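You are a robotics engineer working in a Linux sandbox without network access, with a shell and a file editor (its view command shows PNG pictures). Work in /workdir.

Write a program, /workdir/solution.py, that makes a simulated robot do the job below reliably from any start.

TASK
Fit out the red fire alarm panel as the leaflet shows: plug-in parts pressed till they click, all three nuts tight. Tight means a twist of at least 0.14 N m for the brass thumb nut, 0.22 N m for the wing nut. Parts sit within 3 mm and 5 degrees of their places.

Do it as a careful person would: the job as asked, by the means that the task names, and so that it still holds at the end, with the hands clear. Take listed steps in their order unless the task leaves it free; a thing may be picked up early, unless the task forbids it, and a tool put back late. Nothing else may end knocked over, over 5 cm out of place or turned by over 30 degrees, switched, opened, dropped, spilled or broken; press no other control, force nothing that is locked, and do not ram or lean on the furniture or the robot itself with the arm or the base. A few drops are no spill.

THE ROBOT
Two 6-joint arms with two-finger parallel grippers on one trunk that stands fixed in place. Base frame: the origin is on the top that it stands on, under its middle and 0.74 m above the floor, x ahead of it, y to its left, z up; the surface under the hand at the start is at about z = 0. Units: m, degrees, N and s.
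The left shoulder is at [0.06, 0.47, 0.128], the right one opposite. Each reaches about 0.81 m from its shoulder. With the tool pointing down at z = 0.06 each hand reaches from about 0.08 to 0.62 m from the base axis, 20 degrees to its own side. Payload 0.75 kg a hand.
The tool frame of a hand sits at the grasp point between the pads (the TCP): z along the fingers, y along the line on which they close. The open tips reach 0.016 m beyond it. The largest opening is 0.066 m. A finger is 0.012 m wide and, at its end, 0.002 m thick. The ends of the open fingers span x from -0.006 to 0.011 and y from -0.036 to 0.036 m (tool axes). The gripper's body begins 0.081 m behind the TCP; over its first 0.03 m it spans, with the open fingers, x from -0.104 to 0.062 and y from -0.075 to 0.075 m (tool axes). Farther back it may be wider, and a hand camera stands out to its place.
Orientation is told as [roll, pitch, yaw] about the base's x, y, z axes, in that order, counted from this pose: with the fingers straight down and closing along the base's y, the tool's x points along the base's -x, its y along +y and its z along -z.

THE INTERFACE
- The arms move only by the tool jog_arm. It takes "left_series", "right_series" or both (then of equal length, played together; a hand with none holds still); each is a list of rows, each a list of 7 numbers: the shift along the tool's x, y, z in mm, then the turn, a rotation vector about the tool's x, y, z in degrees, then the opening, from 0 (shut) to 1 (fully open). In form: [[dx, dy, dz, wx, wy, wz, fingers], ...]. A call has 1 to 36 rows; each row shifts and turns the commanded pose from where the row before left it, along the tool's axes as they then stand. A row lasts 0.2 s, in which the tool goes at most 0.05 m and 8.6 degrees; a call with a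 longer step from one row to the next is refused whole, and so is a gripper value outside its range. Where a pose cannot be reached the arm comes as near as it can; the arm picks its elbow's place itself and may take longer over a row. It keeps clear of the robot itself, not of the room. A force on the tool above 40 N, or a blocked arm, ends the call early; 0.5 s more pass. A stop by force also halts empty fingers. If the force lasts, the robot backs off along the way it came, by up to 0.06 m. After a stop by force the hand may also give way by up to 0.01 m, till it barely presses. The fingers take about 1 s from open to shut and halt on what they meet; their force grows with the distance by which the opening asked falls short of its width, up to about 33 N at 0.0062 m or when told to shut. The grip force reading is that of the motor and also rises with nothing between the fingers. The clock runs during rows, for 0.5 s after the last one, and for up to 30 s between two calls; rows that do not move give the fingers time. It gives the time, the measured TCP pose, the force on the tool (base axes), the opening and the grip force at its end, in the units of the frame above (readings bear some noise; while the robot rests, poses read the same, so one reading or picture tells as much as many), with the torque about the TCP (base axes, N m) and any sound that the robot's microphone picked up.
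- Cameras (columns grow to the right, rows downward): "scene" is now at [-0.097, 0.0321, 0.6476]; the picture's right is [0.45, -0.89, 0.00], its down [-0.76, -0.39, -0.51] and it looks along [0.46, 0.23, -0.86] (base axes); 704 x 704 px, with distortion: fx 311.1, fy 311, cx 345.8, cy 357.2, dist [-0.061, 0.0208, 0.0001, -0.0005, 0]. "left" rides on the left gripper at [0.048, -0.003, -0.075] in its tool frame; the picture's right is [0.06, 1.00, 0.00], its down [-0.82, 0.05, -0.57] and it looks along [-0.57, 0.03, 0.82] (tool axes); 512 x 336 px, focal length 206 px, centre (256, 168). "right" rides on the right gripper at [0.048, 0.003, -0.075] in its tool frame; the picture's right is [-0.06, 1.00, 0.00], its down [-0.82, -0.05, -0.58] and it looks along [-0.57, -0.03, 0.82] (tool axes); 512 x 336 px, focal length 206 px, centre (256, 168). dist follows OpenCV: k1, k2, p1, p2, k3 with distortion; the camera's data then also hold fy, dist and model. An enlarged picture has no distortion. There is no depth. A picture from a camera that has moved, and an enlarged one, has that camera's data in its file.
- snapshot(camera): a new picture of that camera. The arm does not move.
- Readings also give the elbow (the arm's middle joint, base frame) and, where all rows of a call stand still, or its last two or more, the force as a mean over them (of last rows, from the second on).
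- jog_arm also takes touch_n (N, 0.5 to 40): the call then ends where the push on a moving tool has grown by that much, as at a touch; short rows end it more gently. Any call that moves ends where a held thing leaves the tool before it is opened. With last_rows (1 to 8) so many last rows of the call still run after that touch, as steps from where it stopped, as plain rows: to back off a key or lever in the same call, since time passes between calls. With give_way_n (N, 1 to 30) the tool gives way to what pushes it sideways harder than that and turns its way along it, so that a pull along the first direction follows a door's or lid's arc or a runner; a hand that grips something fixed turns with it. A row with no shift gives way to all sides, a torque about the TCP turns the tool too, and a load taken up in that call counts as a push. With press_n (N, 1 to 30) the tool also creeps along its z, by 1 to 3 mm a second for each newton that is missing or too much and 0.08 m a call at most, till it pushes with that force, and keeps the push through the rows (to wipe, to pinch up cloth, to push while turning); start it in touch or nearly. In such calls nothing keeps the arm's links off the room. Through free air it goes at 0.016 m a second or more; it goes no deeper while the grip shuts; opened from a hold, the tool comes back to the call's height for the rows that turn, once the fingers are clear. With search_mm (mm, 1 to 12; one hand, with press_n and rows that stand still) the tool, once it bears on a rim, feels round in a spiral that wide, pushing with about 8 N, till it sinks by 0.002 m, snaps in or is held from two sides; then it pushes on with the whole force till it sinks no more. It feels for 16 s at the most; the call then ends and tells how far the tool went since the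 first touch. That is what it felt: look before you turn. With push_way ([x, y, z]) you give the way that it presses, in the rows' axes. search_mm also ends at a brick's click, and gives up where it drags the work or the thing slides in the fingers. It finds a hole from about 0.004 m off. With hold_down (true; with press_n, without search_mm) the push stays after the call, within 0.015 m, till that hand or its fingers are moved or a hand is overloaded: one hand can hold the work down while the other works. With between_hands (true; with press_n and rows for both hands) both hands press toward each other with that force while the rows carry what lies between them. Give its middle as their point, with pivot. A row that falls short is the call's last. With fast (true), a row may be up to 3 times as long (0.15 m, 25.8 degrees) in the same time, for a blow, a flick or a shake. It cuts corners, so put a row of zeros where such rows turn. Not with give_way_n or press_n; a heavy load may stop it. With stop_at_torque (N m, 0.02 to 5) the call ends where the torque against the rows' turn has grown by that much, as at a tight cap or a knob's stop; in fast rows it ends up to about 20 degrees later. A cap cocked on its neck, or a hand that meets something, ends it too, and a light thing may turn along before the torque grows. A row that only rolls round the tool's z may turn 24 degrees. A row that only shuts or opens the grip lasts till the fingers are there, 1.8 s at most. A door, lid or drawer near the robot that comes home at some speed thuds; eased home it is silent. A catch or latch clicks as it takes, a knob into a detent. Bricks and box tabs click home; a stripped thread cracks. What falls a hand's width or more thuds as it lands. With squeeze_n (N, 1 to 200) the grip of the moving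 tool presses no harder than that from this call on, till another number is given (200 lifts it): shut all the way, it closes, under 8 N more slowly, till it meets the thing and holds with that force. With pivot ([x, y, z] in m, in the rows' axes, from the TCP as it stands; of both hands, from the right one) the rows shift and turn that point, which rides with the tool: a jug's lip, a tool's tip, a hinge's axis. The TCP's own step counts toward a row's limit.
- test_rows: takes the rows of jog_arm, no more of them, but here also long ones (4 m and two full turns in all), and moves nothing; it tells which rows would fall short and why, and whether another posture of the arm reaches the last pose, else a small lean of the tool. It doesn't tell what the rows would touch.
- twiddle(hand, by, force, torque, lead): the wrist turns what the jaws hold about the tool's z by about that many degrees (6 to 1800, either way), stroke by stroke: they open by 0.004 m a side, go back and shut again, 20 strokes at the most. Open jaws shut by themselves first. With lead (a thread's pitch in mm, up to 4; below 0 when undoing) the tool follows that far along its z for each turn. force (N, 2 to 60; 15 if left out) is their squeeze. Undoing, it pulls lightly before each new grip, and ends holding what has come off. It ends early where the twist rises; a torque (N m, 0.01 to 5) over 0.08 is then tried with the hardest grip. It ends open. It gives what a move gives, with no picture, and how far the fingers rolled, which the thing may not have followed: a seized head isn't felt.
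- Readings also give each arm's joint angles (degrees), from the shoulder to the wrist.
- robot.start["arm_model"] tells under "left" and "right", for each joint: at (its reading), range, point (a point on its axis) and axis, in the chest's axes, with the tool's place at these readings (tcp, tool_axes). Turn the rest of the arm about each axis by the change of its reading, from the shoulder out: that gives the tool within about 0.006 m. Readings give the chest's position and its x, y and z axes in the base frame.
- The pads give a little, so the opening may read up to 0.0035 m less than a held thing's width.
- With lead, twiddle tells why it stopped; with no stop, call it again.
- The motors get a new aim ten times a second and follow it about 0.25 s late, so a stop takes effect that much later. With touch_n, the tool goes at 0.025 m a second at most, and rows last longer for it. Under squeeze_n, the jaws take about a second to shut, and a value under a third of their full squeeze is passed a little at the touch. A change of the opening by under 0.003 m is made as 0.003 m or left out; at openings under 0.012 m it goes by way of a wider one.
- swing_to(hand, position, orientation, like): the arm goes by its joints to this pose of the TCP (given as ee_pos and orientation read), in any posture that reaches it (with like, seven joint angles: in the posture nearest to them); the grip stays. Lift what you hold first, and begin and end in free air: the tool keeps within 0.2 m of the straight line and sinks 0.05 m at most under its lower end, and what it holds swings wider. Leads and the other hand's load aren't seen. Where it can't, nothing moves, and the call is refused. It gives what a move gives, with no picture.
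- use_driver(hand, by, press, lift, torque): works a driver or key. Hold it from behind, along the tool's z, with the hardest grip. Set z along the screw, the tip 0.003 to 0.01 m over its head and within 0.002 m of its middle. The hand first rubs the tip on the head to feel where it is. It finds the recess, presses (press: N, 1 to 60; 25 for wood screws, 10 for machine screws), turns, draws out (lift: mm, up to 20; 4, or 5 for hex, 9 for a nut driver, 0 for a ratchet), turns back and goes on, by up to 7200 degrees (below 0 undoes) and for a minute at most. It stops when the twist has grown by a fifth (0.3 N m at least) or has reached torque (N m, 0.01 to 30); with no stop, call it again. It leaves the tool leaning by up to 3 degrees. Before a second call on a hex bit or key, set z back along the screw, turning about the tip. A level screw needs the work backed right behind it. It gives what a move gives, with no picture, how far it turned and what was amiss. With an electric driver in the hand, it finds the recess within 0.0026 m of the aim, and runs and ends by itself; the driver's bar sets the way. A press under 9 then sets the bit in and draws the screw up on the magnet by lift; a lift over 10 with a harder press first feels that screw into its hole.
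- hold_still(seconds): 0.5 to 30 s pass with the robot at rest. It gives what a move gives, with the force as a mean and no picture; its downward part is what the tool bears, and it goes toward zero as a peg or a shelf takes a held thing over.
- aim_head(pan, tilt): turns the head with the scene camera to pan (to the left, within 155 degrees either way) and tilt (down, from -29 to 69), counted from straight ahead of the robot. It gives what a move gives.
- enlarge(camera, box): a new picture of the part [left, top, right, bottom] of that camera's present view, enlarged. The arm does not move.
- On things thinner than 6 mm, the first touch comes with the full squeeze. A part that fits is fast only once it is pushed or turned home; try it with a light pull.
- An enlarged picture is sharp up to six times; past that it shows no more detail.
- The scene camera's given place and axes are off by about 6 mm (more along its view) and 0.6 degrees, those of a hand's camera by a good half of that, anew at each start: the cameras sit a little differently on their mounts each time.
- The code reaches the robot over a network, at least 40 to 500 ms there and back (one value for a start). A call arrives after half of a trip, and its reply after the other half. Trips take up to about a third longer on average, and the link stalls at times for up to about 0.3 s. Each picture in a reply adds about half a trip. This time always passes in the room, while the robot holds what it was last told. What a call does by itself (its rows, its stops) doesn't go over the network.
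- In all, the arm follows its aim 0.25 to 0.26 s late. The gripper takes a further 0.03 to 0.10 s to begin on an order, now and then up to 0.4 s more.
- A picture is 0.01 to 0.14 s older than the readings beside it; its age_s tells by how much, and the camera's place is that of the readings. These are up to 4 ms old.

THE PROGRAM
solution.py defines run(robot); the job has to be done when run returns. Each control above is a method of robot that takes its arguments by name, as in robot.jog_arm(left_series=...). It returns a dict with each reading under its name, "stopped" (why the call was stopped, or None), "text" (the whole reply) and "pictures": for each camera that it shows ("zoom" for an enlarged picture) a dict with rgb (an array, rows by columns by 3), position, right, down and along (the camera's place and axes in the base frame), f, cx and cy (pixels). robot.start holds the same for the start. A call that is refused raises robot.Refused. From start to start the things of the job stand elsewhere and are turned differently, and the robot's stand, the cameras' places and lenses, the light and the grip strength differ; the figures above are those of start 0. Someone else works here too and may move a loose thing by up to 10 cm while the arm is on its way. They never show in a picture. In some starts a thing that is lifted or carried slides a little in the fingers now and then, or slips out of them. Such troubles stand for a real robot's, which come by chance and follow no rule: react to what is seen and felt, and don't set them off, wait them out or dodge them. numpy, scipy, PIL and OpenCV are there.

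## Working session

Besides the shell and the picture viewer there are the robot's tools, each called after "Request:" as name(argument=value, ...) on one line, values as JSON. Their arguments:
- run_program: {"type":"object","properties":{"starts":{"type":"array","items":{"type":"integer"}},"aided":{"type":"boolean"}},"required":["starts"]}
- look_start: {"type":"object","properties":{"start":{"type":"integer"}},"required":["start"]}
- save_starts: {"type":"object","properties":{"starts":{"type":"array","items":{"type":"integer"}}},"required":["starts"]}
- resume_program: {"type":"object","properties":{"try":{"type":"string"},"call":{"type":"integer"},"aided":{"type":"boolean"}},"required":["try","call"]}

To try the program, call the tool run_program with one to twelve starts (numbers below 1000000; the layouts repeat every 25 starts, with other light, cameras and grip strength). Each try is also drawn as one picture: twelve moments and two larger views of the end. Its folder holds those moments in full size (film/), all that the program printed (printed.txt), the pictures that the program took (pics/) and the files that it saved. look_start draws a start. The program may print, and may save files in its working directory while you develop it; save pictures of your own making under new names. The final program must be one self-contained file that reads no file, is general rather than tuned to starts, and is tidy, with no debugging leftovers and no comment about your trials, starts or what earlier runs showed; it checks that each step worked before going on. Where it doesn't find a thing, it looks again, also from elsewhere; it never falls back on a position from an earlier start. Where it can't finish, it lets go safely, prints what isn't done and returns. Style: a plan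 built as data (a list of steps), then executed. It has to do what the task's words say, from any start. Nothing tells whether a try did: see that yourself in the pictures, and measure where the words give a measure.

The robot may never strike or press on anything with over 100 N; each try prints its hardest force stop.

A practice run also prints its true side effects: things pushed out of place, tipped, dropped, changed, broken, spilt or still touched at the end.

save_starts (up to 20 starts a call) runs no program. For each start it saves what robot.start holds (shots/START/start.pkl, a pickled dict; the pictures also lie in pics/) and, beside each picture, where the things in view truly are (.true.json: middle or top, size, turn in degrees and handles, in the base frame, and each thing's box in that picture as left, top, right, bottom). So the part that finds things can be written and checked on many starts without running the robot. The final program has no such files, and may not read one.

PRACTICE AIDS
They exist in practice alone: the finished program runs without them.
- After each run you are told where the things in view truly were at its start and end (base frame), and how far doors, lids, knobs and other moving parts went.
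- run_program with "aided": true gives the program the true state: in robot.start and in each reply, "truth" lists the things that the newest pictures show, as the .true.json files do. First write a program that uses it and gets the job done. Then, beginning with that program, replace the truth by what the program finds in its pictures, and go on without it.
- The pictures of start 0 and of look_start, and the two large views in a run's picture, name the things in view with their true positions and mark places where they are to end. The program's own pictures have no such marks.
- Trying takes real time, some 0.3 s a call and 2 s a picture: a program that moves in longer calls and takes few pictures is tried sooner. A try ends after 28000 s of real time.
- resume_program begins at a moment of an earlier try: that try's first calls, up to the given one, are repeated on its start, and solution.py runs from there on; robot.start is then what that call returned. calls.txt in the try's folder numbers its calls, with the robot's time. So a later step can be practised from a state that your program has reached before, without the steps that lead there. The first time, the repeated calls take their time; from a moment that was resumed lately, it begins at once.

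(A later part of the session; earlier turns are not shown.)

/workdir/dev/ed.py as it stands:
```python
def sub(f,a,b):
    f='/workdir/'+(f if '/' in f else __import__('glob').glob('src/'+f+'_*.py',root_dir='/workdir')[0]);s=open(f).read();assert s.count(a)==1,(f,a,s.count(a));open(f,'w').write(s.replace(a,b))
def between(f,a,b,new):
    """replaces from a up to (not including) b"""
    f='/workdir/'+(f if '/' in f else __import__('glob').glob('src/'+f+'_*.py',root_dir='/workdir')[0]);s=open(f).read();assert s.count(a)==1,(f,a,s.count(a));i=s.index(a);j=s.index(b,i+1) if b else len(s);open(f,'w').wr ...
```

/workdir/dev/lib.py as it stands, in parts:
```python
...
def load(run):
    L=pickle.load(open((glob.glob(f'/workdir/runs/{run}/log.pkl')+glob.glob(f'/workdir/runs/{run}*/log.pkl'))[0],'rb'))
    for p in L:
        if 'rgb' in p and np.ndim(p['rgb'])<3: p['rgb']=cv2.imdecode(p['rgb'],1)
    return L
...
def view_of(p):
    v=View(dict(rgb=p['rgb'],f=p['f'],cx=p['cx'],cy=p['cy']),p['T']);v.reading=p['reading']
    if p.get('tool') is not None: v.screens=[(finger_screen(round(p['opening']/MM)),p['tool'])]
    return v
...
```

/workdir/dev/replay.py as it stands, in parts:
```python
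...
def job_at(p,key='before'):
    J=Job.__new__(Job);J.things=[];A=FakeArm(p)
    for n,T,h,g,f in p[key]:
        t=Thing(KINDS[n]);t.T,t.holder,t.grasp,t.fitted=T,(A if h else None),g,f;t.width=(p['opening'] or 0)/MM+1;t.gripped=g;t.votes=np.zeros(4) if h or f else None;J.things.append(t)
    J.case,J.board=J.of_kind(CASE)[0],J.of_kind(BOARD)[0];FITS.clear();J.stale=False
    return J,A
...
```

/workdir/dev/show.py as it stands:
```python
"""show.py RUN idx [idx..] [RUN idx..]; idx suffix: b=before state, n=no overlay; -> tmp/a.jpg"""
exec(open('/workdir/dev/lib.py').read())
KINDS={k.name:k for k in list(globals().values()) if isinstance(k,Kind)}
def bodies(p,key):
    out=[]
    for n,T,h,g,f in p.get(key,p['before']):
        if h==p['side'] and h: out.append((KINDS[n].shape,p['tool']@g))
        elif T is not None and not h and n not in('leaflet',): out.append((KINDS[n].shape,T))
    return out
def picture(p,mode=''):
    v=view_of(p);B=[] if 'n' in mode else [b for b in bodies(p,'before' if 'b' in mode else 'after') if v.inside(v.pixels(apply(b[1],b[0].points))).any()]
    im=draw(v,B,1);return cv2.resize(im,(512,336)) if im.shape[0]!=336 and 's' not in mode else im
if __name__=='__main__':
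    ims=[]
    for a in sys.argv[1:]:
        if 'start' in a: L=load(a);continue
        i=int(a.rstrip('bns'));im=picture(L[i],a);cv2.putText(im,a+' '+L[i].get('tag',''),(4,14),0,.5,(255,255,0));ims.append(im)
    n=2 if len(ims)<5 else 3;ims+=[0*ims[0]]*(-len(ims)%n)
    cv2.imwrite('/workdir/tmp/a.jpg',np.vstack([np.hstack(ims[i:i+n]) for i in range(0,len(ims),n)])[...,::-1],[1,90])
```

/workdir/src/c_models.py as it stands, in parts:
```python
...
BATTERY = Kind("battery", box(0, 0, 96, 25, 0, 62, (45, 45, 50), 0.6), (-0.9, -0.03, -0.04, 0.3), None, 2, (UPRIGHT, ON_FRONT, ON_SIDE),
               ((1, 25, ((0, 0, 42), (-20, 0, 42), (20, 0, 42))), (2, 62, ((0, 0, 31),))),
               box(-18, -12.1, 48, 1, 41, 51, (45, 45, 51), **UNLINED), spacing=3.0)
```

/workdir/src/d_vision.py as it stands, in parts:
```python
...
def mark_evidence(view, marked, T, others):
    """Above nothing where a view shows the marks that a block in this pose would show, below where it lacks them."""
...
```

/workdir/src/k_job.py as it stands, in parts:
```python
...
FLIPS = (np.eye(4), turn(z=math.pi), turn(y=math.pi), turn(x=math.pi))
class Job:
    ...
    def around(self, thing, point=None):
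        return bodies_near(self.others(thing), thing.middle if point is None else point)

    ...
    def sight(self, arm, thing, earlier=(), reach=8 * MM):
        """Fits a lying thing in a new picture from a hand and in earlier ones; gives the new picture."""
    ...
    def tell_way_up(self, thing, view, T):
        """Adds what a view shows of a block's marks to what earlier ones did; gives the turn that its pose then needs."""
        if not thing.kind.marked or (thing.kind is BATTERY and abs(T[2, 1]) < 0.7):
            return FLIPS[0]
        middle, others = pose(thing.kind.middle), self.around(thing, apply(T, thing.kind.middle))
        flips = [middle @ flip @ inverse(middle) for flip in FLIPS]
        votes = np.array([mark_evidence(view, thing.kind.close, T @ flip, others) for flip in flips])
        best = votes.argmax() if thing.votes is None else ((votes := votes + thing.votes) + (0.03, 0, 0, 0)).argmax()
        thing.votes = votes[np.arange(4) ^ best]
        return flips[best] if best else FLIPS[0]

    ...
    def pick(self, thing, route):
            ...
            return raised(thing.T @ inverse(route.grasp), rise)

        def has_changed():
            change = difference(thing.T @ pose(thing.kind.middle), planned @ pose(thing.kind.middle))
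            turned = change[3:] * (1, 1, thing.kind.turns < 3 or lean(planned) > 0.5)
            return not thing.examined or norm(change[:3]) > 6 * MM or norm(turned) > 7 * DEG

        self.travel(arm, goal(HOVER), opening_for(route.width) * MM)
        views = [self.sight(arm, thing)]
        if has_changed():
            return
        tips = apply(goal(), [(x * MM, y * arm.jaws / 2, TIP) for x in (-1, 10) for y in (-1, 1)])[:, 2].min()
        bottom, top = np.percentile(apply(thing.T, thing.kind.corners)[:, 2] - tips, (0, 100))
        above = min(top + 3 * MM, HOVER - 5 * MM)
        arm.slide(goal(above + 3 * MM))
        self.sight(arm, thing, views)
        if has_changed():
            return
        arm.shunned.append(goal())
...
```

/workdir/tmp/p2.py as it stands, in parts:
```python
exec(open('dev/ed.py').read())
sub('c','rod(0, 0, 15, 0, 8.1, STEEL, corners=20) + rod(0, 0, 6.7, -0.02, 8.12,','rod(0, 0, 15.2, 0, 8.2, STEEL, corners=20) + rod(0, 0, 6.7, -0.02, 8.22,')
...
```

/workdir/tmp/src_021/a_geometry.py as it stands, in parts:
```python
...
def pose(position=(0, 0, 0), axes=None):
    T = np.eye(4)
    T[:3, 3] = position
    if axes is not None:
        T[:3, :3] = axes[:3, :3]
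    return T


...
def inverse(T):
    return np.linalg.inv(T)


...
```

View /workdir/tmp/a.jpg

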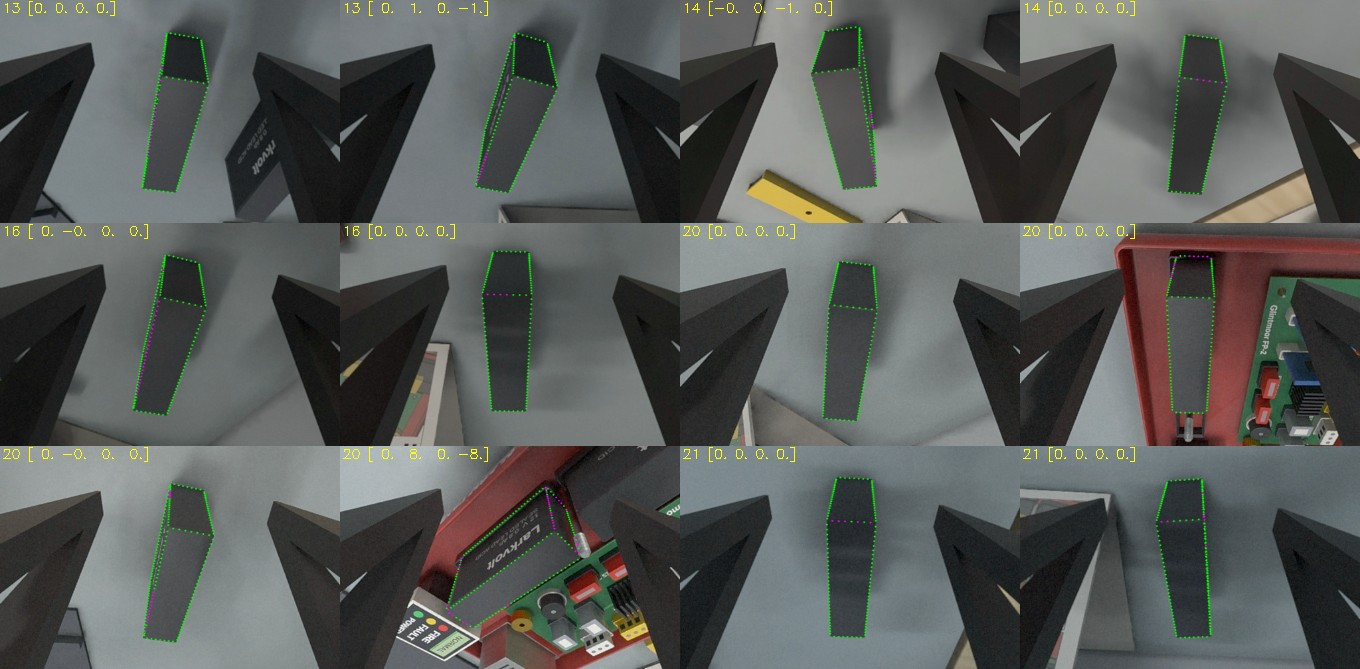

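```bash
cd /workdir && python3 - <<'E'
exec(open('dev/ed.py').read())
sub('k','''        views = [self.sight(arm, thing)]
        if has_changed():''','''        views = [self.sight(arm, thing)]
        thing.T = thing.T @ self.tell_way_up(thing, views[0], thing.T)
        if has_changed():''')
sub('k','''((votes := votes + thing.votes) + (0.03''','''((votes := votes + 0.75 * thing.votes) + (0.03''')
E
python3 - <<'E'
exec(open('/workdir/dev/replay.py').read())
R=collections.defaultdict(list)
for run in [f'021_start{k}' for k in range(13,24)]+[f'019_start{k}' for k in range(12)]:
    L=pickle.load(open(f'/workdir/runs/{run}/log.pkl','rb'));prev=None
    for i,p in enumerate(L):
        tag=p.get('tag','')
        if tag=='panel' and prev!=tag:
            p=dict(p);J,A=job_at(p,'after');t=[t for t in J.things if t.holder and t.kind.marked and t.kind is not BATTERY]
            if t:
                t=t[0];p['rgb']=cv2.imdecode(p['rgb'],1);v=view_of(p);T=p['tool']@t.grasp
                m=pose(t.kind.middle);o=J.around(t,T[:3,3]);e=np.array([mark_evidence(v,t.kind.close,T@m@f@inverse(m),o) for f in FLIPS])
                R[t.kind.name].append((run[2:3]+'_'+run[9:],i,e))
        prev=tag
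for n,r in R.items():
    mg=np.array([x[2][0]-x[2][2:].max() for x in r]);m1=np.array([x[2][0]-x[2][1] for x in r])
    print(n,len(r),np.percentile(mg*100,(5,25,50,75)).round(),np.percentile(m1*100,(5,25,50,75)).round(),[(x[0],x[1],(x[2]*100).round().astype(int).tolist()) for x,m,k in zip(r,mg,m1) if min(m,k)<-.015])
E
```

```text
orange plug 24 [15. 15. 15. 15.] [0. 0. 0. 0.] []
blue plug 22 [15. 15. 15. 15.] [0. 0. 0. 0.] []
yellow plug 23 [15. 15. 15. 15.] [-0.  0.  0.  0.] []
white plug 21 [ 0.  8. 15. 15.] [-0.  0.  0.  0.] [('1_13', 139, [-9, -9, 0, 0])]
relay 43 [14. 15. 15. 15.] [0. 0. 0. 0.] [('9_11', 619, [-4, -4, 0, 0])]
buzzer 23 [12. 15. 15. 15.] [0. 0. 0. 0.] []
fuse 42 [15. 15. 15. 15.] [0. 0. 0. 0.] []
```

```bash
cd /workdir; ls; wc -l src/*.py; cat src/l_plan.py; tail -c 600 src/d_vision.py | cat -A | tail -8
```

```text
__pycache__
dev
pics
runs
shots
solution.py
src
start0
tmp
trace.txt
   109 src/a_geometry.py
   102 src/b_solids.py
   232 src/c_models.py
   365 src/d_vision.py
    46 src/e_kinematics.py
   282 src/f_arm.py
   142 src/g_calibration.py
    64 src/h_clearance.py
   250 src/i_survey.py
   423 src/j_planning.py
   639 src/k_job.py
    37 src/l_plan.py
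  2691 total
# ---------------------------------------------------------------------------
# The plan, as the leaflet shows it. Places are millimetres in the frame of the case or the board.
# ---------------------------------------------------------------------------

class Step(collections.namedtuple("Step", "kind base place depth clicks twist tilt_cost", defaults=(False, 0, 5))):
    """depth: how far the part sinks into its seat. twist: what makes a nut tight. tilt_cost: how much a slanted grasp harms."""

    @property
    def entered(self):
        """The greatest height over its seat at which a part is surely in."""
        return self.depth - 1.4 if self.clicks or self.twist else 2.6


PLAN = [
    Step(BOARD, CASE, (-20, 43, 16), 11, tilt_cost=2),
    *(Step(THUMB_NUT, BOARD, (x + 20, y - 43, 2), 9, twist=0.14, tilt_cost=1) for x, y in STUDS),
    *(Step(plug, BOARD, (x, 36, 2), 8, clicks=True)
      for plug, x in ((ORANGE_PLUG, -57), (BLUE_PLUG, -19), (YELLOW_PLUG, 19), (WHITE_PLUG, 57))),
    *(Step(CARD, BOARD, (x, -8, 2), 10, clicks=True) for x in (-76, -42)),
    *(Step(RELAY, BOARD, (x, 2, 2), 6, clicks=True) for x in (42, 74)),
    Step(BUZZER, BOARD, (60, -32, 2), 5.2, clicks=True),
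    *(Step(FUSE, BOARD, (x, -36, 2), 7, clicks=True) for x in (-12, 24)),
    Step(DISPLAY, CASE, (113, -60, 36), 6, clicks=True),
    Step(SUPPLY, CASE, (118, 52, 6), 10),
    *(Step(BATTERY, CASE, (x, -62, 6), 10, tilt_cost=1) for x in (-87, 23)),
    Step(STRAP, CASE, (*TALL_STUD, 59), 16, tilt_cost=1),
    Step(WING_NUT, CASE, (*TALL_STUD, 71), 13, twist=0.22, tilt_cost=0),
]


def run(robot):
    job, left = Job(robot), list(PLAN)
    if job.persist(job.prepare):
        while left and job.persist(functools.partial(job.advance, left[0])):
            left.pop(0)
    job.persist(job.withdraw)
    print("Not done: " + ", ".join(step.kind.name for step in left) + "." if left else "The panel is fitted out.")
v], plain[:, None]$
            for _ in range(3):$
                oddness = np.linalg.norm(tones - shading @ np.linalg.lstsq(shading * weights, tones * weights, rcond=None)[0], axis=1)$
                weights = (plain / (1 + (oddness / 0.03) ** 2))[:, None]$
            contrast = (np.percentile(oddness[marks], 60) + 0.004) / (np.percentile(oddness[plain], 60) + 0.008)$
            facing = face @ unit(view.T[:3, 3] - apply(T, marked.middle))$
            evidence += 0.15 * np.clip(math.log(contrast / by_chance), -0.6, 1) * np.clip(2 * facing, 0, 1) * min(marks.sum() / 60, 1)$
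    return evidence$
```

```bash
cd /workdir; cat dev/e14.py dev/x19.py dev/x20.py dev/trace.py
```

```text
import os
def run(robot):
    J=Job(robot);k=int(os.getcwd().split('start')[-1].split('_')[0]);t0=time.time()
    try:
        if 'tweak' in globals(): tweak(J,k)
        J.persist(J.prepare)
        for i in STEPS.get(k,range(20)):
            step=PLAN[i];tr('STEP',i,step.kind.name,f"{J.arms[0].robot.start['clock'] and ''}{max(a.reply['clock'] for a in J.arms):.0f}s");save()
            if not J.persist(functools.partial(J.advance,step)):
                print('FAILED',i);tr('FAILED',i);J.persist(J.withdraw)
                for t in J.of_kind(step.kind):
                    if t.fitted: t.secured=True
                if i==0: break
        J.persist(J.withdraw)
    except Exception: tr(traceback.format_exc());print(traceback.format_exc()[-300:])
    finish()
STEPS={}

MOST_MISHAPS=8

MOST_MISHAPS=6
STEPS={k:[0,7,8,16,17,18,19] for k in (6,7,8,11)}
STEPS.update({1:[0,7,8],3:[0,7,8]})
STEPS.update({k:[16,17,18,19] for k in (0,5,9)})

import pickle,time,traceback,resource
np.set_printoptions(precision=1,suppress=True,linewidth=220)
U=np.r_[[1000]*3,[1/DEG]*3];LOG=[];TR=open('trace.txt','w');CALLS=[0];JOB=[None]
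def tr(*a): print(*a,file=TR,flush=True)
def save(): pickle.dump(LOG,open('log.pkl','wb'));pickle.dump(JL,open('joints.pkl','wb'))
def state(): return [(t.kind.name,t.T,t.holder.side if t.holder else None,t.grasp,t.fitted) for t in JOB[0].things] if JOB[0] else []
def wrap(owner,name,after=None,before=None):
    f=getattr(owner,name)
    def g(*a,**k):
        b=before(*a,**k) if before else None
        r=f(*a,**k)
        if after: after(r,b,*a,**k)
        return r
    setattr(owner,name,g)
def keep(view,b,arm,*a,**k):
    side=getattr(arm,'side','scene');view.no=len(LOG)
    LOG.append(dict(rgb=cv2.imencode('.jpg',view.rgb,[1,95])[1],f=view.f,cx=view.centre[0]+.5,cy=view.centre[1]+.5,T=view.T,reading=view.reading,side=side,
        tool=arm.tool if side!='scene' else None,opening=getattr(arm,'opening',None),before=state()))
wrap(Arm,'look',keep);wrap(Head,'look',keep)
def note(tag):
    LOG[-1]['tag']=tag;LOG[-1]['after']=state();return f'#{len(LOG)-1}'
def t_follow(r,b,A,path,push=None,**k):
    e=difference(A.tool,tool_pose(A.shoulder,path[-1]))*U
    tr(f"   {A.reply['clock']:.0f}s {A.side[0]} n={len(path)} d={difference(A.tool,b)[:3]*1000} err={e} F={A.force}",f'push={-push[-1][2]:.0f}' if push is not None else '',A.reply['stopped'] or '',[v for k,v in A.reply.items() if 'sound' in k or 'hear' in k] or '') if not k.get('quiet') and not (push is not None and len(path)==2 and abs(path[1][5]-path[0][5])>DEG) else 0
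wrap(Arm,'follow',t_follow,lambda A,*a,**k:A.tool)
wrap(Arm,'grip',lambda r,b,A,j,**k:tr(f'   grip {j*1000:.0f} -> {A.opening*1000:.1f} {A.reply[A.side+"_gripper_force"]} moved {difference(A.tool,b)*U}',A.reply['stopped'] or ''),lambda A,*a,**k:A.tool)
FITS=[];_refine=refine
def refine(*a,**k): FITS.append(_refine(*a,**k));return FITS[-1]
def mid(t,T): return T@pose(t.kind.middle)
wrap(Job,'sight',lambda r,b,J,A,t,*a,**k:tr('  sight',note('sight '+t.kind.name),[round(f.score,2) for f in FITS],difference(mid(t,t.T),mid(t,b))*U,'at',t.middle*1000,'low',round(apply(t.T,t.kind.corners)[:,2].min()*1000,1)),lambda J,A,t,*a,**k:(FITS.clear(),t.T)[1])
wrap(Job,'sight_held',lambda r,b,J,A,t,v:tr('  held',note('held '+t.kind.name),[round(f.score,2) for f in FITS],difference(t.grasp,b)*U,f'o={A.opening*1000:.1f}'),lambda J,A,t,v:(FITS.clear(),t.grasp)[1])
wrap(Job,'sight_panel',lambda r,b,J,v,s:(tr('  panel',note('panel'),[(round(f.score,2),f.count) for f in FITS],difference(J.seat(s),b)*U),FITS.clear()),lambda J,v,s:(FITS.clear(),J.seat(s))[1])
wrap(Job,'examine',lambda r,b,J,A,t,n:note('examined'))
wrap(Job,'tell_way_up',lambda r,b,J,t,*a:t.votes is not None and tr('   marks',None if b is None else (b*100).round(),(t.votes*100).round(),'' if r is FLIPS[0] else 'FLIP'),lambda J,t,*a:t.votes)
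def t_route(r,b,J,step): tr(f' route {r.thing.kind.name} {r.arm.side[0]} {"station" if r.station is not None else "seat"} {"askew"*int(r.askew)} cost {r.cost:.1f} w={r.width} cpu {time.process_time():.0f}')
wrap(Job,'route',t_route)
for n in('pick','set_down','insert','examine','park','survey','tighten','recover','push_home','seek','note_fall','find_panel'):
    if hasattr(Job,n): wrap(Job,n,None,lambda J,*a,n=n,**k:tr(' *',n) if n!='park' else None)
wrap(Job,'survey',lambda r,b,J,*a,**k:tr(' survey',note('survey'),'missing',[t.kind.name for t in J.things if t.T is None][:6]))
wrap(Job,'__init__',lambda r,b,J,robot:JOB.__setitem__(0,J))
wrap(Calibration,'sight_case',lambda r,b,C,e,*a:tr('  cal',getattr(e,'side','head'),round(r.score,2),r.count))
wrap(Calibration,'sight_fingers',lambda r,b,C,A,*a:tr('  fingers',round(r.score,2),A.errors/np.r_[[MM]*3,[DEG]*8,[MM]*3,[DEG]*3]))
JL=[]
def t_send(r,b,A,rows,**k):
    if not r: tr('   !!',A.reply['stopped'],[(x,v) for x,v in A.reply.items() if 'reach' in x],A.tool[:3,3]*1000,A.joints/DEG)
wrap(Arm,'send',t_send)
wrap(Arm,'follow',lambda r,b,A,path,push=None,**k:JL.append((A.side,A.reply['clock'],b[0],b[1],A.reading,joint_angles(A.given_shoulder,A.aim),path[-1]-A.zeros,A.bias.copy(),A.aim_known and r,push is not None,k,A.reply[A.side+'_joint angles'],getattr(JOB[0].held_by(A),'kind',CASE).name,A.force)),lambda A,*a,**k:(A.reading,joint_angles(A.given_shoulder,A.aim)))
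wrap(Arm,'roll',lambda r,b,A,a,*x,**k:tr(f'   roll {a/DEG:.1f} q6={A.joints[5]/DEG:.1f} tw={A.twist:.2f} lag={(joint_angles(A.given_shoulder,A.aim)[5]-A.reading[5])/DEG:.1f} o={A.opening*1000:.1f} d={difference(A.tool,b)[:3]*1000}',[(k,v) for k,v in A.reply.items() if 'hear' in k] or ''),lambda A,*a,**k:A.tool)
wrap(Job,'sight_seated',lambda r,b,J,A,t,s:tr('  seated',note('seated'),[round(f.score,2) for f in FITS],(t.T-J.seat(s))[:3,3]*1000,round(difference(t.T,b)[5]/DEG,1),'lean',[round(lean(f.T)/DEG,1) for f in FITS]),lambda J,A,t,s:(FITS.clear(),t.T)[1])
wrap(Arm,'feel_round',lambda r,b,A:tr('   felt',difference(A.tool,b)*U,FELT[0],A.clicked),lambda A:A.tool)
FELT=[0];HEARD=set()
def t_listen(r,b,A,reply):
    h=[(k,v) for k,v in reply.items() if 'hear' in k]
    if h: tr('   HEARD',h,reply.get('clock'))
wrap(Arm,'listen',t_listen)
wrap(Arm,'send',lambda r,b,A,rows,**k:'search_mm' in k and FELT.__setitem__(0,(A.reply['stopped'],A.force,[(x,v) for x,v in A.reply.items() if not x.startswith(('left','right','chest','head','text','pict','stopped'))])))
wrap(Arm,'swing',lambda r,b,A,q:tr(f"   {A.reply['clock']:.0f}s swing moved {difference(A.tool,b[0])[:3]*1000} bias was {b[1]/DEG}",'' if A.aim_known else 'AIM UNKNOWN'),lambda A,q:(A.tool,A.bias))
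def t_trouble(self,*a): Exception.__init__(self,*a);tr('TROUBLE',*a,f'#{len(LOG)-1}',[round(f.score,2) for f in FITS[-4:]])
Trouble.__init__=t_trouble
wrap(Job,'enter',lambda r,b,J,t,s,u:tr('  entered h',round(J.height(t,s)*1000,1),'tilt',round(float(tilts(t.holder.tool))/DEG)))
wrap(Job,'let_go',None,lambda J,A,t,T:tr('  let go',difference(A.tool@t.grasp,T)*U))
def finish(): save();print(f'cpu {time.process_time():.0f} s, {resource.getrusage(0).ru_maxrss//1024} MB')
```

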